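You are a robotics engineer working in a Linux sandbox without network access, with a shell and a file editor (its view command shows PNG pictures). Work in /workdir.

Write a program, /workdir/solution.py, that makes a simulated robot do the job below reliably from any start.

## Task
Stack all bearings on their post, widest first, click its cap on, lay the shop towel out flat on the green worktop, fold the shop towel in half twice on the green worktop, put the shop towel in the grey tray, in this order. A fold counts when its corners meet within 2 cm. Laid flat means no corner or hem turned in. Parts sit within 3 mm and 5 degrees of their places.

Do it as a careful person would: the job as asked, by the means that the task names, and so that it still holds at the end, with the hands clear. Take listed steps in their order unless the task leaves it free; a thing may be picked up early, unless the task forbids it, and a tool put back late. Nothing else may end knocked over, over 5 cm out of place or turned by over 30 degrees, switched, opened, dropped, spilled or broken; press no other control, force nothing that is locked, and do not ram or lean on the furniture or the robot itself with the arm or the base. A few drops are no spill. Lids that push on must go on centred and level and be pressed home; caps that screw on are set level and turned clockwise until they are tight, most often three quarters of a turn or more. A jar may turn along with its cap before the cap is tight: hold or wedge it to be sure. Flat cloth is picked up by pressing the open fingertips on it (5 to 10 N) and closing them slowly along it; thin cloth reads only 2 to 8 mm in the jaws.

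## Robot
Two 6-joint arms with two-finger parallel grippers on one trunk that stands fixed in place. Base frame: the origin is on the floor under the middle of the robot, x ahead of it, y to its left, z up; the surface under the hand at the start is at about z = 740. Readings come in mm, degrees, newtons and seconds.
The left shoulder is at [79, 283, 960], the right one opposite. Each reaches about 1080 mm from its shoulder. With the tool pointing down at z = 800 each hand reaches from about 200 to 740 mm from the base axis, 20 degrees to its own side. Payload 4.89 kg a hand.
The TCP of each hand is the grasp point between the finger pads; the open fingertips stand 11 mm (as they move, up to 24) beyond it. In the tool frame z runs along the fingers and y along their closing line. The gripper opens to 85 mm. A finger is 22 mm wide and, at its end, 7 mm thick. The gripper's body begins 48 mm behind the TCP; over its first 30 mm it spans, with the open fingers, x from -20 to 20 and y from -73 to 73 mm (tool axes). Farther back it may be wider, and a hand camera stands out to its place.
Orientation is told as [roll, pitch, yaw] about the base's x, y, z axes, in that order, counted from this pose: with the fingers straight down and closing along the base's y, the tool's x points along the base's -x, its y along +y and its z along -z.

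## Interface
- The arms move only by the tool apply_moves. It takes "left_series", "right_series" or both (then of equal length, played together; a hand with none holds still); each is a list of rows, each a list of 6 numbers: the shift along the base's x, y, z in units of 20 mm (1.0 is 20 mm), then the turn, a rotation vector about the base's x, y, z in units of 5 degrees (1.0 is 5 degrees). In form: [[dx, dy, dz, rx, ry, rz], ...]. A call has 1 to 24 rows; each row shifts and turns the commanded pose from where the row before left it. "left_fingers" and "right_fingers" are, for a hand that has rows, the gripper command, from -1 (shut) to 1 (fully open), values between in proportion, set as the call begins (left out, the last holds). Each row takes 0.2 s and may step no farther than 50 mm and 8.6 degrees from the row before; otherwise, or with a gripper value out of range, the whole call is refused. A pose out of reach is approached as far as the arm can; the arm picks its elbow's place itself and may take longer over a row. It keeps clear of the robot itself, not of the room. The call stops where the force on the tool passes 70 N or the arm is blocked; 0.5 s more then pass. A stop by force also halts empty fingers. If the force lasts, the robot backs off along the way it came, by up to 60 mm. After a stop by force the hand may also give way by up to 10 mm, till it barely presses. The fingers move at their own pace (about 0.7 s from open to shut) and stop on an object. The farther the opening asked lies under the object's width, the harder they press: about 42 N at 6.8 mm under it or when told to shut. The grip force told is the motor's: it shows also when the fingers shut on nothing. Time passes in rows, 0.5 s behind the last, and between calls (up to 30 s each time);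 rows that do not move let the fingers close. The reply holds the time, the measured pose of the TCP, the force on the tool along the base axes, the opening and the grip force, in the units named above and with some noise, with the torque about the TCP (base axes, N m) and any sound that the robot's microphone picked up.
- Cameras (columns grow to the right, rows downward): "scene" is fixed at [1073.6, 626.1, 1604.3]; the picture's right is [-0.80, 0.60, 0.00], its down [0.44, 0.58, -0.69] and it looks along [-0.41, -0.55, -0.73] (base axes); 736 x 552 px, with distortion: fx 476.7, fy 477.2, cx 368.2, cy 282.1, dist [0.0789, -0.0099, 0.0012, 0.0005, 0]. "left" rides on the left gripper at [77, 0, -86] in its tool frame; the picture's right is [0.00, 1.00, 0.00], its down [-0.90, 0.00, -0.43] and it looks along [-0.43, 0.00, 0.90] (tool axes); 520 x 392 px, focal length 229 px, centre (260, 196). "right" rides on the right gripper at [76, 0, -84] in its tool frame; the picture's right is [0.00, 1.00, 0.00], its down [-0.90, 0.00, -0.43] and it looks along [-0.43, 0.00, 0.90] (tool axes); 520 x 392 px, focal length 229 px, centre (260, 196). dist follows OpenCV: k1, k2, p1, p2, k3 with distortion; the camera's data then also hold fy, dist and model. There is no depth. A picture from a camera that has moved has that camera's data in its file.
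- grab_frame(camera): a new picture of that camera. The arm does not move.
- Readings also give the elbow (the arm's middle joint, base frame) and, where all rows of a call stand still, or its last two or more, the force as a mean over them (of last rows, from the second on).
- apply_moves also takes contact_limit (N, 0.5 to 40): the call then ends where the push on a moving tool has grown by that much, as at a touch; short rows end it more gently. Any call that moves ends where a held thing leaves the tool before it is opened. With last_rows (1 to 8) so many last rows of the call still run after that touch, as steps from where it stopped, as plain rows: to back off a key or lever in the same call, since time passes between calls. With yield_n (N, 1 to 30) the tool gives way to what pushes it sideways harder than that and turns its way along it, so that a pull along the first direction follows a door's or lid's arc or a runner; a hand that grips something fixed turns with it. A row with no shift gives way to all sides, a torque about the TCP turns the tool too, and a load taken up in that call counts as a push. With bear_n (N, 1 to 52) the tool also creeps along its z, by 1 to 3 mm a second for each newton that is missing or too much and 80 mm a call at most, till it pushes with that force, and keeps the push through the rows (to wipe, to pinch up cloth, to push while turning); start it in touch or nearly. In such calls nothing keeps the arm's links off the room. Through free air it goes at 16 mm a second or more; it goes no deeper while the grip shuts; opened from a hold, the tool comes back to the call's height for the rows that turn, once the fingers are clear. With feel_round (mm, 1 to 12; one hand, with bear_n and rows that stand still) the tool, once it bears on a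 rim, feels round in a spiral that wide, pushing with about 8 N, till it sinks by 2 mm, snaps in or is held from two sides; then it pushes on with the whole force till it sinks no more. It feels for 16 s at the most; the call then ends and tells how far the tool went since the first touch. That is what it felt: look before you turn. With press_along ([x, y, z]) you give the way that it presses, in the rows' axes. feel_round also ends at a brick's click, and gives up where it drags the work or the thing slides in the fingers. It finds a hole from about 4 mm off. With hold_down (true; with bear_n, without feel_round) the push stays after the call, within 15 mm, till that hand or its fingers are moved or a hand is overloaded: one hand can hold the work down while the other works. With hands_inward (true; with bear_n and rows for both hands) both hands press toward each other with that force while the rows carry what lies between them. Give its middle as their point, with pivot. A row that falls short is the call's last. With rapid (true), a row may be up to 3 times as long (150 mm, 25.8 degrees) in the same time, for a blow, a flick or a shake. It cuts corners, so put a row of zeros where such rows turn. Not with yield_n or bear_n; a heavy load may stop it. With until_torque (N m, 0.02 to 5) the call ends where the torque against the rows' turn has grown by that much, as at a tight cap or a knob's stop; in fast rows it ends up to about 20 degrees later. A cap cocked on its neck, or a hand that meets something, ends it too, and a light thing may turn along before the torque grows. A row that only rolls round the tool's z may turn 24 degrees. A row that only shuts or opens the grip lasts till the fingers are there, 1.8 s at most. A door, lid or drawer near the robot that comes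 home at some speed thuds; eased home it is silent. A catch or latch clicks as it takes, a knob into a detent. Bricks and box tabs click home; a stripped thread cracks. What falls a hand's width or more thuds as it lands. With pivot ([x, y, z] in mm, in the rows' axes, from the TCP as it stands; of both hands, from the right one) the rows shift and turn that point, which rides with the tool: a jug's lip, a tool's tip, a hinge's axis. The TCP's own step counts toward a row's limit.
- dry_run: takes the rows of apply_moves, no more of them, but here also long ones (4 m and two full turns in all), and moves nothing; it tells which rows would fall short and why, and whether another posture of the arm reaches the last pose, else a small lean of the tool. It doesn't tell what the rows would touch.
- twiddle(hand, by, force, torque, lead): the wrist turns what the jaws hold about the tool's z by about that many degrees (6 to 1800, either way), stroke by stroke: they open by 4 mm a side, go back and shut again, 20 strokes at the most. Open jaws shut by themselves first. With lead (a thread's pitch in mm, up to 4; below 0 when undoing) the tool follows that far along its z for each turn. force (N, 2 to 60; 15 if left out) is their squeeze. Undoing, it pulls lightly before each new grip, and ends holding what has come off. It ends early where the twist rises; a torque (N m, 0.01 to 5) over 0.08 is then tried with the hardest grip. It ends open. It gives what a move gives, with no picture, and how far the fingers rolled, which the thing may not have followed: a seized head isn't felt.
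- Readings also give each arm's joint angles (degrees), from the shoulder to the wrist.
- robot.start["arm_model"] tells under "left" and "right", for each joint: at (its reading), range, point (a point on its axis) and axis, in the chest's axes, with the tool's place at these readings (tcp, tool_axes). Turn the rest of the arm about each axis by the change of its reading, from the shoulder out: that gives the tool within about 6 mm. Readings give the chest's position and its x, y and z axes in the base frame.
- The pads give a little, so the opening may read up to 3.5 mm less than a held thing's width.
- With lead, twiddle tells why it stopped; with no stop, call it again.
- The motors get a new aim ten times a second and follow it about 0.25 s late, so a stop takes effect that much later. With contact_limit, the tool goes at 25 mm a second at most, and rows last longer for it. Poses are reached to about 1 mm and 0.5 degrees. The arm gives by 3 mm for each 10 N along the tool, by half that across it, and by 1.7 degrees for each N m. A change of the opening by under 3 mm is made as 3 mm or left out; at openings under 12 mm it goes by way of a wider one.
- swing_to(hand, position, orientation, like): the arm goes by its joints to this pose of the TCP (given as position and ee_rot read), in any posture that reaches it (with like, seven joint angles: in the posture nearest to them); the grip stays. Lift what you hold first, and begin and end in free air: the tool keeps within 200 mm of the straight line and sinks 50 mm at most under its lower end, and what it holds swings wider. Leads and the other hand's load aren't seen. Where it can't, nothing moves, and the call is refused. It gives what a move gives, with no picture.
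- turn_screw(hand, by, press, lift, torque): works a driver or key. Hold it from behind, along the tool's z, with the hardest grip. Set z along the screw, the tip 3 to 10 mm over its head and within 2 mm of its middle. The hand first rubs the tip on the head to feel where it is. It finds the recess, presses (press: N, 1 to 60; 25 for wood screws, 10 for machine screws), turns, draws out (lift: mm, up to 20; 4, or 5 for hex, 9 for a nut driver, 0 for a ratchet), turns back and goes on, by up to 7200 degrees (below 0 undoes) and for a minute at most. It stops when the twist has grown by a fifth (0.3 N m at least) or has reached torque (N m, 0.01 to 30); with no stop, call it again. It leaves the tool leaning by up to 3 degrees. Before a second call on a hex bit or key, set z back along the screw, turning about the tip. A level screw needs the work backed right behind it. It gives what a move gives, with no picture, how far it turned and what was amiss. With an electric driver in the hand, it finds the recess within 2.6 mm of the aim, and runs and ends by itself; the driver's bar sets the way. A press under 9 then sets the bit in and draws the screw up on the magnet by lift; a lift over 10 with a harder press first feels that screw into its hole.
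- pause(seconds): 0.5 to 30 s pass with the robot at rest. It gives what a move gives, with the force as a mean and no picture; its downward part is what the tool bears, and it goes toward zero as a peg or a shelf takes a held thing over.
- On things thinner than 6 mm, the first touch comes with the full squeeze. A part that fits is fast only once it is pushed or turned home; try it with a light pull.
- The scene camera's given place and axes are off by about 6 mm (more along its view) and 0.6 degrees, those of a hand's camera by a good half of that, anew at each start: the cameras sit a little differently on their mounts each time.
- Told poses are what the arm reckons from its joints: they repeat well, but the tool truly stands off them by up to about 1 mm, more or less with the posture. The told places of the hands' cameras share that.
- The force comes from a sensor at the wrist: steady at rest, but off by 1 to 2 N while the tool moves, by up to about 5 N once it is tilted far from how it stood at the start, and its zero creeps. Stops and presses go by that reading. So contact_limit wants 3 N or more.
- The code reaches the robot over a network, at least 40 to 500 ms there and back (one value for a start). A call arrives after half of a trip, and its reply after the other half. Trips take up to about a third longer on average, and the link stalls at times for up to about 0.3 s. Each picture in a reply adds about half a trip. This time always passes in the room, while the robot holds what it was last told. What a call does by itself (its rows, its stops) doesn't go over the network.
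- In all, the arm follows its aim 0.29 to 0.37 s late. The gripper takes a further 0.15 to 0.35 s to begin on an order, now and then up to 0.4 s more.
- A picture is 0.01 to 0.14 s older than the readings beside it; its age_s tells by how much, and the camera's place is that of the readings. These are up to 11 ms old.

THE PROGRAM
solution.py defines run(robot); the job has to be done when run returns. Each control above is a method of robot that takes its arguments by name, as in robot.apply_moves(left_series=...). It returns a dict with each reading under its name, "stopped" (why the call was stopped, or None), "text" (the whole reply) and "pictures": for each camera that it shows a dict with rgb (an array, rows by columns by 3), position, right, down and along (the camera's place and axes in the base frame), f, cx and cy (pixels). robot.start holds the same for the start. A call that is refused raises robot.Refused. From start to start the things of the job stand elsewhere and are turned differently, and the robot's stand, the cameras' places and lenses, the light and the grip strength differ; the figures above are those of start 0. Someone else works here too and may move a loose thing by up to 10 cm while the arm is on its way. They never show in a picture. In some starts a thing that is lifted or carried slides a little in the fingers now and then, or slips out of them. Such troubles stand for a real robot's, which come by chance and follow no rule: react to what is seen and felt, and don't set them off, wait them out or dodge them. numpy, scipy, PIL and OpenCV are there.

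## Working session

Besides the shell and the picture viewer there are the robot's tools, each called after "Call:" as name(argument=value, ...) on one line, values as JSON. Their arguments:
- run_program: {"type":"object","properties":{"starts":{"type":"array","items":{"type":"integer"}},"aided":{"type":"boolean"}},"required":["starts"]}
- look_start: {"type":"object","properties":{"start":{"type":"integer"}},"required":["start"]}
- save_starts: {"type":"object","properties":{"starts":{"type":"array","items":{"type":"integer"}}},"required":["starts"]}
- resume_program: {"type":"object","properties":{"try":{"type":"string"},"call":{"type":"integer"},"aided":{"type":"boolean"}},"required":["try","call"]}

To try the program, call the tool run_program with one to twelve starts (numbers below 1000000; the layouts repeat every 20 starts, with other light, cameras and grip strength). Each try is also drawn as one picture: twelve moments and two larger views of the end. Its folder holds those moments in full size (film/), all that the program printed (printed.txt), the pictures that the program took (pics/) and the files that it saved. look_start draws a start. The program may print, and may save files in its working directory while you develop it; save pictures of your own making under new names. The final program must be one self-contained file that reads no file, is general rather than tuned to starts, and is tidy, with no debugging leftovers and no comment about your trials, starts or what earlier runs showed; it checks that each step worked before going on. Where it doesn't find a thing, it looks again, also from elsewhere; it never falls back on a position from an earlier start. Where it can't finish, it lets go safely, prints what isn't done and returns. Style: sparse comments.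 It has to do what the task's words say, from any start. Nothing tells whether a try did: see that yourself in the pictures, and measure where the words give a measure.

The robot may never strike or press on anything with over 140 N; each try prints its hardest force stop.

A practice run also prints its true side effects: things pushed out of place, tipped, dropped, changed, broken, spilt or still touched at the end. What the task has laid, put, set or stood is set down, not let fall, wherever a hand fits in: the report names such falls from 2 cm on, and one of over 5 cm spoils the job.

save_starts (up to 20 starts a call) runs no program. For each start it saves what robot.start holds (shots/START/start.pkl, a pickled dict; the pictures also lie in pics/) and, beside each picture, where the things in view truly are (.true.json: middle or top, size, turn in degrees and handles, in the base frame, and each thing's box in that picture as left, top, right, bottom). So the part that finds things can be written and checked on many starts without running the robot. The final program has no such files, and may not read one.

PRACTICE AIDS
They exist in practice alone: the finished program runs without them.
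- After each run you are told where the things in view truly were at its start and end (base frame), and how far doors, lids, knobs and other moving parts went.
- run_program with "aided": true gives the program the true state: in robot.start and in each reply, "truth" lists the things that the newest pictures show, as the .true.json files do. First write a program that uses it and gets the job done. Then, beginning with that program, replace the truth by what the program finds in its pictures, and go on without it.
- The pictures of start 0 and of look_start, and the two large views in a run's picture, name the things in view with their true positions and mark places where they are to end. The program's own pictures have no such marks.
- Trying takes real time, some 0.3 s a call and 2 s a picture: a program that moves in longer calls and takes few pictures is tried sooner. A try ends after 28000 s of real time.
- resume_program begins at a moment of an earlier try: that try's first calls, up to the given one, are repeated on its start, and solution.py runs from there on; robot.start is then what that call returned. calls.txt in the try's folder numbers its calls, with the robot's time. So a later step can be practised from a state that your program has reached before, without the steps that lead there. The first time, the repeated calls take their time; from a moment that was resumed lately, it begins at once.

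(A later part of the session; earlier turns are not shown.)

```bash
cd /workdir && cat src/p8_fold.py dev/m53.py dev/build.sh dev/dbg.py
```

```text
# The height of a fold's way, and how far it has come, as shares of its length.
ARC = ((0, 0.1, 0.3, 0.4, 0.55, 1), (0, 0.09, 0.26, 0.28, 0.22, 0))
# How much of a corner is taken into the fingers, for one layer and for two.
BITE = {1: 31.0, 2: 36.0}
# From the middle of the folded towel to where it is held for carrying.
LEASH = 58.0


def has_size(cloth, length, width):
    """Whether the towel lies as a clean rectangle of about this size."""
    sides = np.sort(cloth.box.sides)
    return abs(sides[1] - length) < 30 and abs(sides[0] - width) < 30 and cloth.fill > 0.86


class Folder(ClothHands):
    """Folds the towel away from the robot, turns it, folds it toward the robot and draws it into the tray."""

    open_side = "left"

    @staticmethod
    def ends(cloth):
        """The near corners and the far corners, by hand."""
        return [dict(zip(HANDS, (cloth.frame[left], cloth.frame[right]))) for left, right in ((1, 0), (2, 3))]

    @staticmethod
    def arc(start, end, shares):
        """Poses on the way of a fold: up and over, then low and flat, so that the top layer comes down taut."""
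        a, b = tips(start), tips(end)
        way = []
        for s in shares:
            point = a + s * (b - a) + norm(b - a) * np.interp(s, *ARC) * UP
            way.append(by_tips(point, point[2], np.interp(s, (0.05, 0.8), (start[5], end[5])),
                               roll=np.interp(s, (0.5, 0.97), (start[3], end[3]))))
        return way

    def plan(self, movers, targets, layers):
        """How the hands can carry two corners onto the other two, or None."""
        bite = BITE[layers]
        holds = {hand: hold_at(c.tip, c.inward, bite / 2 - 2, bite + 4, layers) for hand, c in movers.items()}
        turns = {hand: wrap(heading(-targets[hand].inward) - heading(movers[hand].inward)) for hand in HANDS}
        plan = Item(movers=movers, targets=dict(targets), holds=holds, turns=turns, z=TOP + layers * LAYER,
                    flap=0.7 * bite + 8.5, span=norm(movers["left"].tip - movers["right"].tip) - 1.4 * bite + 5)

        def outline(hand, p, tilt):
            return [shifted(p, dz=HOVER), p, *self.way(plan, hand, p, tilt, (0.35, 0.8, 1.0))]

        def options(hand):
            stances = sorted(self.stances(hand, holds[hand], turns[hand]), key=lambda p: -SIDE[hand] * axes(p)[1, 0])
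            for tilt, p in itertools.product((20, 10, 0), stances):
                landing = self.way(plan, hand, p, tilt, np.linspace(0.6, 1, 9))
                if min(self.bench.gap(q, 14) for q in (*landing, backed(landing[-1], 35))) > 3:
                    if self.rig.reaches({hand: outline(hand, p, tilt)}, alone=True):
                        yield p, tilt

        for choice in itertools.product(*(itertools.islice(options(hand), 2) for hand in HANDS)):
            if self.rig.reaches({hand: outline(hand, *option) for hand, option in zip(HANDS, choice)}):
                plan.poses, plan.tilts = (dict(zip(HANDS, column)) for column in zip(*choice))
                dbg("fold", layers, "near" if movers["left"].inward[0] > 0 else "far", [(round(p[5]), tilt) for p, tilt in choice])
                return plan
        dbg("fold", layers, None)
        return None

    def way(self, plan, hand, start, tilt, shares):
        yaw, target = start[5] + plan.turns[hand], plan.targets[hand]
        inset = (norm(plan.targets["left"].tip - plan.targets["right"].tip) - plan.span) / 2
        end = by_tips(target.tip + (plan.flap, inset) @ target.hems, plan.z + 20, yaw, roll=tilt * (direction(yaw + 90) @ target.inward))
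        return self.arc(start, end, shares)

    def corners_seen(self, corners, z):
        views = {hand: self.rig.look(hand) for hand in HANDS}
        dbg_views("corners", views.values(), mount=self.rig.mount, corners=corners, z=z)
        seen = {hand: corner_seen(views[hand], corners[hand], z) for hand in HANDS}
        dbg_corners(self.rig, "seen")
        dbg("   seen", *[(corners[h].tip, seen[h] and seen[h].shift, round(corners[h].blunt), tips(self.rig.pose(h)), self.rig.opening(h)) for h in HANDS], self.rig.force("left"))
        return seen

    def fold(self, plan):
        """True if the corners were taken and carried over."""
        rig = self.rig
        if not self.hover(plan.poses, {hand: hold.width for hand, hold in plan.holds.items()}):
            return False
        seen = self.corners_seen(plan.movers, plan.z)
        if not all(corner and norm(corner.tip - plan.movers[hand].tip) < 14 for hand, corner in seen.items()):
            return False
        held = self.sweep_up(plan.holds, {h: shifted(p, *(seen[h].tip - plan.movers[h].tip)) for h, p in plan.poses.items()})
        dbg_views("pinched", [rig.look(hand) for hand in HANDS], mount=rig.mount)
        dbg_corners(rig, "pinched")
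        dbg("   tips", *[tips(rig.pose(h)) for h in HANDS], *[rig.opening(h) for h in HANDS], rig.force("left"))
        if not held:
            self.let_go(HANDS, 50)
            return False
        starts = {hand: rig.pose(hand) for hand in HANDS}
        plan.span = norm(tips(starts["left"]) - tips(starts["right"])) + 3
        rig.follow({hand: self.way(plan, hand, starts[hand], plan.tilts[hand], 0.8 * eased(18)) for hand in HANDS})
        drifts = {h: c.shift[0] for h, c in self.corners_seen(plan.targets, plan.z).items() if c and abs(c.shift[0]) < 35}
        for hand, corner in plan.targets.items():
            drift = drifts.get(hand, next(iter(drifts.values()), 8.0))
            plan.targets[hand] = Item(**{**vars(corner), "tip": corner.tip + drift * corner.hems[0]})
        rig.follow({hand: self.way(plan, hand, starts[hand], plan.tilts[hand], 0.8 + 0.2 * eased(7)) for hand in HANDS})
        dbg_views("landed", [rig.look(hand) for hand in HANDS], mount=rig.mount, targets=plan.targets, z=plan.z)
        dbg_corners(rig, "landed")
        dbg("   landed", *[(plan.targets[h].tip, tips(rig.pose(h)), rig.opening(h)) for h in HANDS], rig.force("left"))
        rig.grip(dict.fromkeys(HANDS, 14))
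        away = {hand: backed(rig.pose(hand), 35) for hand in HANDS}
        rig.move(away, step=12)
        rig.move({hand: pose(p, TOUCH + HOVER, p[5]) for hand, p in away.items()}, WIDE_OPEN)
        return True

    def halve(self, cloth, layers):
        """Folds once; gives the towel as it then lies, or None if it did not come out right."""
        rig, width = self.rig, TOWEL / layers
        for _ in range(3):
            if layers == 2:
                goal = self.bench.place_for(self.spot[0], SQUARE * (TOWEL / 2, TOWEL / 4))
                angle = 90 * (cloth.box.sides[1] > cloth.box.sides[0]) - heading(cloth.box.axes[0])
                if abs(angle) > 8 or norm(cloth.box.centre - goal) > 25:
                    self.slide(cloth, goal, angle, layers)
                    cloth = self.survey(layers, goal)
                    dbg_gaps("slid")
            if not has_size(cloth, TOWEL, width):
                return None
            self.go(PARK)
            near, far = self.ends(cloth)
            plan = abs(cloth.box.sides[0] - TOWEL) < 30 and (layers == 1 and self.plan(near, far, layers) or self.plan(far, near, layers))
            if plan and self.fold(plan):
                away = bool(plan.movers["left"].inward[0] > 0)
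                if layers == 1:
                    self.open_side = "left" if away else "right"
                place = cloth.box.centre + (TOWEL / 4 if away else -TOWEL / 4, 0)
                cloth = self.survey(2 * layers, place, [rig.look(hand) for hand in HANDS])
                dbg_gaps(f"fold{layers}")
                if not has_size(cloth, width, TOWEL / 2):
                    return None
                ends = self.ends(cloth)[away]
                dbg("   ends", *[(plan.targets[h].tip, c.tip, cloth.top_corner(c), round(c.blunt)) for h, c in ends.items()])
                self.go(PARK)
                for hand, corner in ends.items():
                    if layers == 1 or hand == self.open_side:
                        self.smooth(corner, 2 * layers)
                self.go({hand: pose(c.tip + (60, 0), TOUCH + HOVER, -45 * SIDE[hand], 10) for hand, c in ends.items() if layers == 1 or hand == self.open_side}, None)
                rig.grip(WIDE_OPEN)
                cloth = self.survey(2 * layers, place, [rig.look(hand) for hand in (HANDS if layers == 1 else [self.open_side])])
                dbg_gaps(f"smoothed{layers}")
                dbg("   ends", *[(plan.targets[h].tip, c.tip, cloth.top_corner(c), round(c.blunt)) for h, c in self.ends(cloth)[away].items()])
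                return cloth if has_size(cloth, width, TOWEL / 2) else None
            cloth = self.survey(layers, cloth.box.centre)
        return None

    def way_in(self, middle):
        """The direction in which to enter the tray from a place, and where to line up for it."""
        tray = self.bench.tray
        square = TOWEL / 4 * SQUARE @ tray.axes
        ways = [(way, tray.centre - 280 * way) for way in (*tray.axes, *-tray.axes)]
        return max(ways, key=lambda w: min(self.bench.clearance(w[1] + square).min(), 0) - 0.5 * norm(w[1] - middle))

    def drawing(self, start, outward):
        """Legs of the hand's way from a pinch at the towel's fold: swing round, line up, over the rim, and down."""
        tray, first = self.bench.tray, heading(outward)
        middle = start[:2] - LEASH * outward
        way, line_up = self.way_in(middle)
        if outside(tray, start) < 0:
            way = max((*tray.axes, *-tray.axes), key=lambda w: w @ outward)
        last = first + wrap(heading(way) - first)

        def at(centre, angle, lift):
            return pose(centre + LEASH * direction(angle), TOUCH + lift, start[5] + angle - first)

        entry = [at(tray.centre - 100 * way, last, 66), at(tray.centre - 8 * way, last, 22)]
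        if outside(tray, start) < 0:
            return [at(middle, first, 55), at(tray.centre - 40 * way, last, 55), entry[1]]
        bearing = last + wrap(heading(line_up - middle + 60 * way) - last)
        swung = bearing + np.clip(last - bearing, -20, 20)
        swing = [at(middle + 0.25 * t * (line_up - middle), first + t * (swung - first), 14 + 16 * min(1, 3 * t)) for t in eased(20)]
        return [swing, at(line_up, last, 60), *entry]

    def draw_in(self, cloth, outward):
        """Takes the folded towel by the middle of its last fold and draws it into the tray; gives that fold's new direction."""
        rig, bench = self.rig, self.bench
        outward = max((*cloth.box.axes, *-cloth.box.axes), key=lambda way: way @ outward)
        edge = cloth.box.centre + outward * np.percentile((cloth.edge - cloth.box.centre) @ outward, 88)
        holds = {"right": hold_at(edge, -outward, 18, 48, 4)}
        legs = self.drawing(pose(holds["right"].xy, 0), outward)
        poses = self.arrange(holds, {"right": legs[-1][5]},
                             lambda p: {"right": [np.atleast_2d(leg)[-1] for leg in self.drawing(p["right"], outward)]})
        dbg("draw", edge, outward, poses and poses["right"], legs[-1])
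        watch = pose((bench.tray.centre[0], bench.tray.centre[1] + 560), 1120, -90, -25)
        if not poses or not self.go({"left": watch, "right": shifted(poses["right"], dz=HOVER)}, {"right": 48}):
            return outward
        if self.sweep_up(holds, poses):
            dbg_corners(rig, "pinched")
            dbg_gaps("pinched")
            legs, yaw = self.drawing(rig.pose("right"), outward), rig.pose("right")[5]
            for _ in range(8):
                if not legs or not self.has_cloth("right"):
                    break
                leg = legs.pop(0)
                rig.follow({"right": leg}) if np.ndim(leg) == 2 else self.glide({"right": leg}, 10)
                views = [rig.look(hand) for hand in HANDS]
                dbg_views("draw", views, mount=rig.mount)
                dbg_gaps("leg")
                if bench.find_tray(views):
                    legs = self.drawing(rig.pose("right"), turned(outward, rig.pose("right")[5] - yaw))
            outward = turned(outward, rig.pose("right")[5] - yaw)
        self.let_go(["right"], 30)
        return outward

    def stow(self, cloth):
        """Puts the folded towel in the tray; True if it then lies there, still folded."""
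        rig, bench, outward = self.rig, self.bench, np.array([1.0, 0.0])
        for _ in range(2):
            self.go({"right": pose(bench.tray.centre + (40, 0), 1060, pitch=15)}, {"right": 85})
            bench.find_tray([rig.look("right")])
            outward = self.draw_in(cloth, outward)
            place = rig.pose("right")[:2] - LEASH * outward
            self.go({"right": pose(place + (40, 0), TOUCH + HOVER, pitch=15)}, {"right": 85})
            cloth = self.survey(4, place, [rig.look("right")])
            dbg_gaps("tray")
            if not has_size(cloth, TOWEL / 2, TOWEL / 2):
                return False
            dbg("   in tray", outside(bench.tray, cloth.edge).max())
            if outside(bench.tray, cloth.edge).max() < 0:
                return True
        return False
def run(robot):
    import traceback
    dbg(time.time()); dbg_truth(robot.start)
    rig = Rig(robot)
    try:
        bench = find_bench(rig)
        spreader, folder = Spreader(rig, bench), Folder(rig, bench)
        cloth = spreader.flatten(6); dbg('FLAT', rig.state['clock'], time.time())
        r = folder.halve(cloth, 1); dbg('HALF', bool(r))
        r = r and folder.halve(r, 2); dbg('QUARTER', bool(r))
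        r = r and folder.stow(r); dbg('STOWED', r)
    except Exception as e:
        dbg('UNFINISHED', traceback.format_exc())
    dbg('END', rig.state['clock'], time.time())
#!/bin/bash
# usage: build.sh main.py  (debug build)
cd /workdir; cat dev/dbg.py src/p[0-8]*.py ${1:-src/p9_main.py} > solution.py; python3 -c "import ast;ast.parse(open('solution.py').read())"; date
import builtins, pickle, time
import numpy as _np
_np.set_printoptions(precision=1, suppress=True, linewidth=220)
TRUTH = {}
def dbg(*a):
    with open("log.txt", "a") as f: builtins.print(*[round(float(x), 2) if isinstance(x, (float, _np.floating)) else x for x in a], file=f)
def dbg_if(c, *a):
    if c: dbg(*a)
def dbg_truth(r):
    t = r.get('truth') or []
    if isinstance(t, dict): t = t['things']
    for x in t: TRUTH[x['name']] = x
def dbg_towel(tag=''):
    t = TRUTH.get('shop towel')
    if t: dbg('   TRUE', tag, [[int(v) for v in c] for c in t['own_corners']], t['lies_open'], t['top_z'])
def dbg_move(rig, rows, fingers, options):
    s = rig.state
    dbg('      mv', s['clock'], len(next(iter(rows.values()))), {k[0]: round(float(v)) for k, v in (fingers or {}).items()} or '', {k: v for k, v in options.items() if k != 'rapid'} or '',
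        *[f"|{h[0]} {rig.pose(h)} F{rig.force(h)} o{s[h+'_opening']}/{s[h+'_finger_force']:.0f}" for h in rows], (s['stopped'] or '')[:110], *[f'{k}={v}' for k, v in s.items() if 'sound' in k or 'heard' in k])
_COUNT = {}
def dbg_save(tag, obj):
    _COUNT[tag] = _COUNT.get(tag, -1) + 1
    with open(f'{tag}_{_COUNT[tag]:02d}.pkl', 'wb') as f: pickle.dump((obj, dict(TRUTH)), f)
def dbg_views(tag, views, **extra):
    dbg_save(tag, dict(views=[(v.picture, v.tool, v.opening) for v in views], **extra))
def dbg_image(tag, rgb):
    import cv2
    _COUNT['i' + tag] = _COUNT.get('i' + tag, -1) + 1
    cv2.imwrite(f"{tag}_{_COUNT['i'+tag]:02d}.jpg", _np.clip(rgb, 0, 255).astype('uint8')[..., ::-1])
def draw_cloth(c, marks=(), truth=None):
    import cv2
    v = _np.clip(c.plan.rgb, 0, 255).astype('uint8').copy()
    P = lambda p: tuple(int(round(x)) for x in c.plan.cell(p[:2])[::-1])
    if c.found:
        cv2.polylines(v, [_np.array([P(p) for p in c.edge])], True, (255, 255, 255), 1)
        for k in c.corners:
            cv2.putText(v, f'{k.quality:.2f}/{k.kind}', P(k.tip + (-6, -30)), 0, 0.7, (255, 255, 0) if k.quality > 0.45 else (0, 0, 0), 2)
        cv2.putText(v, f'{c.cover:.2f} {c.box.sides[0]:.0f}x{c.box.sides[1]:.0f}', (5, v.shape[0] - 10), 0, 0.8, (255, 255, 0), 2)
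    t = truth or TRUTH.get('shop towel')
    if t:
        for i, p in enumerate(t['own_corners']): cv2.circle(v, P(p), 7, (0, 255, 255) if i % 2 else (255, 0, 255), 2)
    for p in marks: cv2.circle(v, P(p), 6, (0, 0, 255), -1)
    return v
def dbg_cloth(c, marks=()):
    dbg_image('cloth', draw_cloth(c, marks))
def dbg_peek(rig, tag):
    if 'truth' in rig.robot.start:
        dbg_truth(rig.robot.grab_frame(camera='scene')); dbg_towel(tag)
def dbg_corners(rig, tag):
    if 'truth' in rig.robot.start:
        for cam in ('right', 'left', 'scene'):
            r = rig.robot.grab_frame(camera=cam); dbg_truth(r)
            t = r.get('truth') or []
            if any(x['name'] == 'shop towel' for x in (t['things'] if isinstance(t, dict) else t)): break
        dbg_towel(tag)
        return _np.array(TRUTH['shop towel']['own_corners'])[:, :2]
def dbg_gaps(tag):
    t = TRUTH.get('shop towel')
    if t:
        C = _np.array(t["own_corners"])
        dbg('GAPS', tag, _np.sort([_np.linalg.norm(C[i] - C[j]) for i in range(4) for j in range(i)]).round(), t['lies_open'])
def dbg_fit(tag, f, *a):
    t = TRUTH.get(f.part.name if f.part.name != 'cap' else 'keeper cap')
    c = (f.top + f.foot) / 2
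    dbg('   FIT', tag, f.part.name[:5], 'n%02d' % _COUNT.get('look', -1), c, 'tilt', round(slant(f.normal)), 'score', getattr(f, 'score', 0.0), *(('err', c - t['centre'], 'ttilt', t.get('tilt')) if t else ()), *a)
```

```bash
cd /workdir && cat src/p3_parts.py
```

```text
# Each seal's look is given in logarithms: red over green, green over blue, brightness.
BEARINGS = [Item(name=name + "-sealed bearing", width=width, bore=bore, height=height, seal=seal)
            for name, width, bore, height, seal in (
                ("white", 55, 30, 13, (0.01, 0.02, 5.6)), ("black", 52, 25, 15, (0.04, 0.05, 4.6)),
                ("blue", 47, 20, 14, (-0.18, -0.3, 5.0)), ("red", 40, 17, 12, (0.58, 0.08, 4.95)),
                ("green", 35, 15, 11, (-0.22, 0.2, 4.8)), ("orange", 32, 12, 10, (0.33, 0.36, 5.25)),
                ("brown", 26, 10, 8, (0.15, 0.1, 4.95)))]
CAP = Item(name="cap", width=24, height=18)
POST = Item(width=80, foot=14, tip=96, outline=((40, 0), (28, 42), (20, 65), (16, 102)))
BOARD = Item(sides=np.array([320.0, 210.0]), height=9)
TRAY = Item(sides=np.array([271.0, 271.0]), height=34, floor=4)
DECK = TOP + BOARD.height
RIM = TOP + TRAY.height


def spokes(normals, count=32):
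    """Unit vectors all round each normal."""
    u = np.cross(np.where(abs(normals[:, 1:2]) < 0.9, (0, 1, 0), (1, 0, 0)), normals)
    u /= np.linalg.norm(u, axis=1, keepdims=True)
    angles = np.linspace(0, 2 * np.pi, count, endpoint=False)[:, None]
    return u[:, None] * np.cos(angles) + np.cross(normals, u)[:, None] * np.sin(angles)


def leaning(slopes):
    normals = np.c_[slopes, np.ones(len(slopes))]
    return normals / np.linalg.norm(normals, axis=1, keepdims=True)


def face_support(views, part, guesses):
    """How well a bearing's four circles and its seal show, for guesses of the middle and slope of its face."""
    radii = (part.bore + (part.width - part.bore) * np.array([0, 0.28, 0.715, 1])) / 2 + (0.7, 0, 0, -0.5)
    round_about = spokes(leaning(guesses[:, 3:]))
    out = np.tile(round_about, (1, 4, 1))
    points = guesses[:, None, :3] + np.repeat(radii, 32)[:, None] * out
    seal = guesses[:, None, :3] + radii[1:3].mean() * round_about
    tones = np.hstack([view.sample(seal, view.tones()) for view in views])
    looks = np.dstack([-np.diff(tones), tones.mean(-1)])
    likeness = np.clip(0.5 - np.linalg.norm((looks - part.seal) * (1, 1, 0.3), axis=-1), 0, 0.42)
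    return support([edge_strength(view, points, out) for view in views]) + 0.8 * support([likeness])


def fit_face(views, part, top, spread, normal=UP, rounds=12):
    """The middle and the normal of a bearing's upper face near a guess, and how clearly it shows."""
    shift, rise, tilt = spread
    start, spread = np.r_[top, normal[:2] / normal[2]], np.array([shift, shift, rise, tilt, tilt])
    best, score = climb(lambda guesses: face_support(views, part, guesses)
                        - 0.002 * np.square((guesses - start) / spread).sum(1), start, spread, rounds)
    normal = leaning(best[None, 3:])[0]
    return Item(part=part, top=best[:3], foot=best[:3] - part.height * normal, normal=normal, score=score)


def round_spots(views, low, high, count):
    """Places that circular edges run round, the clearest first."""
    offsets = np.arange(-27, 28)[:, None] + 1j * np.arange(-27, 28)
    kernel = np.exp(-2j * np.angle(offsets)) * ((abs(offsets) > 3) & (abs(offsets) < 27)) / (abs(offsets) + 3)
    heat = 0
    for view in views:
        plan = Plan([view], low, high, DECK + 11)
        tones = np.log(cv2.GaussianBlur(plan.rgb, (0, 0), 0.7) + 30)
        edges = ((np.gradient(tones, axis=0) + 1j * np.gradient(tones, axis=1)) ** 2).sum(-1)
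        edges *= morph(plan.seen, cv2.MORPH_ERODE, 7) / np.sqrt(abs(edges) + 0.002)
        heat = np.maximum(heat, ndimage.gaussian_filter(fftconvolve(edges, kernel, "same").real, 1.0))
    peaks = np.argwhere((heat == ndimage.maximum_filter(heat, 31)) & (heat > 2.0))
    return plan.place(sorted(peaks, key=lambda cell: -heat[tuple(cell)])[:count])


COMPASS = np.array([direction(angle) for angle in range(0, 360, 15)])


def cap_patch(view, near, within):
    """The cap's yellow patch in a view: where it lies, and how far it extends each way in pixels; or None."""
    tones = np.log(cv2.GaussianBlur(view.rgb.astype(np.float32), (0, 0), 0.6) + 15)
    yellow, red = tones[..., 1] - tones[..., 2], tones[..., 0] - tones[..., 1]
    labels, count = ndimage.label(morph((yellow > 0.4) & (red > -0.05) & (red < 0.13 + 0.3 * yellow), cv2.MORPH_OPEN, 3))
    for label in 1 + np.argsort(-np.bincount(labels.ravel(), minlength=count + 1)[1:])[:8]:
        patch = labels == label
        place = view.on_plane(np.argwhere(patch).mean(0)[::-1], near[2])
        area = patch.sum() * (norm(place - view.origin) / view.focal[0]) ** 2
        about = morph(patch, cv2.MORPH_DILATE, 7)
        if norm(place - near) < within and 230 < area < 1100 and view.free[patch].all():
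            blue = np.exp(-yellow)
            level = (np.median(blue[patch]) + np.median(blue[morph(about, cv2.MORPH_DILATE, 5) & ~about])) / 2
            fine = cv2.resize((level - blue) * about - 0.1 * ~about, None, fx=3, fy=3)
            pixels = (np.argwhere(largest(fine > 0))[:, ::-1] - 1) / 3
            return Item(place=place, extents=(pixels @ COMPASS.T).max(0) + 0.1)
    return None


def fit_cap(views, near, within, axes_to_try=(UP,), upright=False):
    """The cap's middle and axis from its outlines, or None; if it is known to be upright, so is its height."""
    seen = [(view, patch) for view in views if (patch := cap_patch(view, near, within))]
    if not seen:
        return None
    rims = np.array([(12, 7.8), (10.8, 9), (12, -7.8), (10.8, -9)])

    def misfit(guess):
        axis = unit(guess[3:])
        points = (guess[:3] + rims[:, :1, None] * spokes(axis[None]) + rims[:, 1:, None] * axis).reshape(-1, 3)
        off = [(view.project(points) @ COMPASS.T).max(0) - patch.extents for view, patch in seen]
        known = np.r_[guess[2] - near[2], 10 * axis[:2]] * ((20, 20, 20) if upright else (0.25, 0, 0))
        return np.r_[np.concatenate(off) / 0.4, norm(guess[3:]) - 1, known]

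    fits = [least_squares(misfit, np.r_[seen[0][1].place, unit(axis + (0.05, 0.03, 0.02))], loss="soft_l1", max_nfev=40)
            for axis in axes_to_try]
    best = min(fits, key=lambda fit: fit.cost)
    return cap_at(best.x[:3], unit(best.x[3:]) * np.copysign(1, best.x[5]), best.cost / len(best.fun))


def cap_at(centre, normal, misfit=0.0):
    half = CAP.height / 2 * normal
    return Item(part=CAP, centre=centre, normal=normal, top=centre + half, foot=centre - half, misfit=misfit)


def held_cap(view, top):
    """The upright cap between the fingers, from the rim of its top near a guess; or None."""
    out = spokes(UP[None], 48)

    def score(guesses):
        rim = np.c_[guesses, np.full(len(guesses), top[2] - 1.2)][:, None] + CAP.width / 2 * out
        step = view.sample(rim - 0.7 * out, view.tones()) - view.sample(rim + 0.7 * out, view.tones())
        return support([np.clip(step[..., 1] - step[..., 2], 0, 0.3)])

    best, clarity = climb(score, top[:2], (2.5, 2.5), 8)
    dbg("   cap held", best - top[:2], clarity)
    return cap_at(np.r_[best, top[2] - CAP.height / 2], UP) if clarity > 0.12 else None


def closed_end_first(views, cap):
    """The cap with its normal pointing out of the closed end, as told by the end that is seen best."""
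    view, way = max(itertools.product(views, (1, -1)), key=lambda c: c[1] * unit(c[0].origin - cap.centre) @ cap.normal)
    end = cap.centre + way * CAP.height / 2 * cap.normal
    light = view.sample(end + np.array([1.5, 3.0, 6.5, 8.0])[:, None, None] * spokes(cap.normal[None]), view.tones())
    light = light[..., :2].mean(-1)
    contrast = np.nanmean(abs(light[:2] - np.nanmedian(light[2:])))
    dbg("   end contrast", contrast, way, way * unit(view.origin - cap.centre) @ cap.normal)
    return cap_at(cap.centre, cap.normal * (-way if contrast > 0.09 else way), cap.misfit)


def fit_post(views, place, spread=1.5):
    """Where the post's blue foot stands near a guess of the middle of its top, and how clearly its rim shows."""
    out = spokes(UP[None], 64)

    def score(guesses):
        rim = np.c_[guesses, np.full(len(guesses), place[2] - 0.5)][:, None] + POST.width / 2 * out
        steps = []
        for view in views:
            points = rim - (POST.foot - 1) * UP * (((view.origin - rim) * out).sum(-1, keepdims=True) > 0)
            half = 1.0 * norm(place - view.origin) / view.focal[0]
            step = view.sample(points + half * out, view.tones()) - view.sample(points - half * out, view.tones())
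            steps.append(np.clip(step[..., 0] - step[..., 2], 0, None))
        return support(steps)

    best, clarity = climb(score, place[:2], (spread, spread), 8)
    return np.r_[best, place[2]], clarity


def blue_disc(plan):
    """The middle of the patch that looks most like the post's foot."""
    red, yellow, _ = chroma(plan.rgb)
    blue = (red + yellow < -0.015) & (yellow < 0.01) & plan.seen
    reach = int(62 / plan.scale)
    radius = plan.scale * np.hypot(*np.ogrid[-reach:reach + 1, -reach:reach + 1])
    kernel = 1.0 * ((radius > 24) & (radius < POST.width / 2)) - 0.5 * ((radius > 44) & (radius < 62))
    heat = fftconvolve(blue * 1.0, kernel, "same")
    return plan.place(np.unravel_index(heat.argmax(), heat.shape))


def box_support(views, box, guesses, reach=6):
    """How well a box stands out from the green for guesses [x, y, yaw]; where the towel adjoins, it does not count."""
    along = np.linspace(-0.45, 0.45, 20)[:, None]
    normals = np.repeat([(1, 0), (0, 1), (-1, 0), (0, -1)], 20, 0)
    outline = (normals / 2 + np.tile(along, (4, 1)) * normals[:, ::-1]) * box.sides
    turn = np.exp(1j * np.radians(guesses[:, 2:]))
    points, out = (guesses[:, :2] @ (1, 1j))[:, None] + turn * (outline @ (1, 1j)), turn * (normals @ (1, 1j))
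    points = np.dstack([points.real, points.imag, np.full(points.shape, TOP)])
    out = np.dstack([out.real, out.imag, 0 * out.real])
    steps = []
    for view in views:
        edge = points + box.height * UP * (((view.origin - points) * out).sum(-1, keepdims=True) < 0)
        beyond, within = (view.sample(edge + way * reach * out, view.tones()) for way in (1, -1))
        step = np.clip((beyond - within) @ (-1.0, 1.2, -0.2), -0.1, 0.24)
        red = [tones[..., 0] - tones[..., 1] > 0.25 for tones in (beyond, within)]
        steps.append(np.where(red[0], np.nan, step * ~red[1]))
    return support(steps)


def fit_box(views, box, guesses):
    """The place of a box of known size, near the best of the guesses."""
    best = guesses[box_support(views, box, guesses, 16).argmax()]
    for reach in (12, 5, 2):
        best = climb(lambda boxes: box_support(views, box, boxes, reach), best, (reach, reach, reach / 3), 6)[0]
    first = direction(best[2])
    return Item(centre=best[:2], axes=np.array([first, perp(first)]), sides=box.sides, yaw=best[2],
                score=box_support(views, box, best[None])[0])


def outside(box, xy):
    """How far places lie outside a rectangle; below zero within it."""
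    beyond = abs((np.asarray(xy)[..., :2] - box.centre) @ box.axes.T) - box.sides / 2
    return np.linalg.norm(np.maximum(beyond, 0), axis=-1) + np.minimum(beyond.max(-1), 0)


def overview(rig, shift=0.0):
    """Views of the whole worktop from both hands."""
    views = []
    for left, right, pitch in (((500, 330), (500, -130), 18), ((720, 170), (720, -330), -6), ((480, 60), (500, -560), 18)):
        stands = {"left": pose(left, 1100, 0, pitch), "right": pose(right, 1100, 0, pitch)}
        rig.travel({hand: shifted(p, -abs(shift), shift, -abs(shift)) for hand, p in stands.items()}, WIDE_OPEN)
        for hand in HANDS:
            rig.calibrate(hand)
            views.append(rig.look(hand))
    dbg_views("overview", views, mount=rig.mount)
    return views


class Bench:
    """Where the worktop and the fixed things on it are, from an overview."""

    def __init__(self, views):
        area = (120, -1000), (1150, 700), TOP, 2.0
        self.plan = plan = Plan(views, *area)
        bare = largest(morph(np.any([greens(Plan([view], *area).rgb) for view in views], 0), cv2.MORPH_OPEN, 5))
        if bare.sum() < 4e4:
            raise Unfinished("the green worktop is not in sight")
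        cells = np.argwhere(bare)
        rows, columns = bare[bare.sum(1) > 100], bare[:, bare.sum(0) > 100]
        near = plan.place((np.percentile(columns.argmax(0), 25), np.percentile(rows.argmax(1), 25)))
        far = plan.place((cells[:, 0].max(), rows.shape[1] - np.percentile(rows[:, ::-1].argmax(1), 25)))
        self.front = near[0]
        self.worktop = Item(centre=(near + far) / 2, axes=np.eye(2), sides=far - near)
        self.places = plan.place(np.moveaxis(np.indices(bare.shape), 0, -1))
        covered = ~bare & morph(plan.seen, cv2.MORPH_ERODE, 7) & (outside(self.worktop, self.places) < -6)
        red, yellow, _ = chroma(plan.rgb, 2)
        warmth = red + yellow - np.median((red + yellow)[bare])
        towel = morph((red > 0.1) & (yellow < 0.5 * red), cv2.MORPH_OPEN, 3)
        towel = morph(largest(morph(towel, cv2.MORPH_CLOSE, 11)), cv2.MORPH_DILATE, 25)
        self.board = fit_box(views, BOARD, self.guesses(covered & ~towel & (warmth > 0.085) & (yellow > 0.05)))
        self.tray = fit_box(views, TRAY, self.guesses(covered & (abs(warmth - 0.03) < 0.05)))
        other = covered & ~towel & (outside(self.board, self.places) > 45) & (outside(self.tray, self.places) > 15)
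        self.room = 2.0 * ndimage.distance_transform_edt(~morph(other, cv2.MORPH_OPEN, 9))
        self.post = None
        self.find_post(views)

    def guesses(self, mask):
        mask = ndimage.binary_fill_holes(largest(morph(mask, cv2.MORPH_OPEN, 5)))
        if mask.sum() < 4000:
            raise Unfinished("the board or the tray is not in sight")
        steps = range(-120, 121, 20)
        return np.r_[rectangle(self.places[mask]).centre, 0] + list(itertools.product(steps, steps, range(0, 180, 9)))

    def floor(self, xy):
        return DECK if outside(self.board, xy) < 0 else TOP + TRAY.floor * (outside(self.tray, xy) < 0)

    def find_tray(self, views):
        """Notes the tray's new place and gives True, if the views show that it was moved."""
        known = np.r_[self.tray.centre, self.tray.yaw]
        steps = range(-112, 113, 16)
        near, far = (fit_box(views, TRAY, known + np.array(list(offsets)))
                     for offsets in ([(0, 0, 0)], itertools.product(steps, steps, range(-42, 43, 7))))
        found = max(near, far, key=lambda fit: fit.score)
        moved = found.score > max(0.12, box_support(views, TRAY, known[None])[0] + 0.05)
        dbg("   tray", known, box_support(views, TRAY, known[None])[0] * 100, near.centre, near.score * 100, far.centre, far.score * 100, moved)
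        if moved:
            self.tray = found
        return moved

    def find_post(self, views):
        """Notes the middle of the top of the post's foot, if the views show it."""
        guess = blue_disc(Plan(views, self.board.centre - 270, self.board.centre + 270, DECK + POST.foot, 1.5))
        post, clarity = fit_post(views, np.r_[guess, self.floor(guess) + POST.foot], 3.0)
        dbg("   post", post, clarity)
        if clarity > 0.12:
            self.post = post
        elif self.post is None:
            raise Unfinished("the post is not in sight")
        return clarity > 0.12

    def gap(self, p, opening, loose=(), post=True):
        """How far a hand at this pose keeps off the things on the worktop; loose ones are (place, radius, top)."""
        pads = [(x, way * (opening / 2 + 3.5), tip_reach(opening) - back, 4)
                for way in (1, -1) for x in (-7, 0, 7) for back in (4, 16, 30)]
        shape = np.vstack([pads, HAND_BALLS[1:]])
        middles = p[:3] + shape[:, :3] @ axes(p).T
        xy = middles[:, :2]
        if post:
            loose = [*loose, *((self.post, radius, self.post[2] + top) for radius, top in POST.outline)]
        things = [(outside(self.board, xy), DECK), (abs(outside(self.tray, xy) + 3) - 3, RIM),
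                  (self.plan.values(self.room, xy) + 0.5, TOP + 60),
                  *((np.linalg.norm(xy - place[:2], axis=1) - radius, top) for place, radius, top in loose)]
        return min((np.hypot(np.maximum(aside, 0), np.maximum(middles[:, 2] - top, 0)) - shape[:, 3]).min()
                   for aside, top in things)

    def clear(self, p, opening):
        return self.gap(p, opening) > 0.5

    def clearance(self, xy):
        """How far places on the worktop lie from the things on it and from its edge."""
        return np.min([outside(self.board, xy), outside(self.tray, xy), -outside(self.worktop, xy),
                       self.plan.values(self.room, xy)], 0)

    def place_for(self, x, outline):
        """A place for an outline between board and tray, as far toward the robot's middle as a margin allows."""
        edges = np.vstack([np.linspace(a, b, 20) for a, b in zip(outline, np.roll(outline, 1, 0))])
        places = [np.array([x, y]) for y in np.arange(self.tray.centre[1] + 170, self.board.centre[1] - 140)]
        return max(places, key=lambda place: min(self.clearance(place + edges).min(), 40) - 0.02 * abs(place[1]))


def find_bench(rig):
    """Looks the worktop over, from other places if need be."""
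    for shift in (0, 50):
        try:
            return Bench(overview(rig, shift))
        except Unfinished:
            continue
    return Bench(overview(rig, -70))
```

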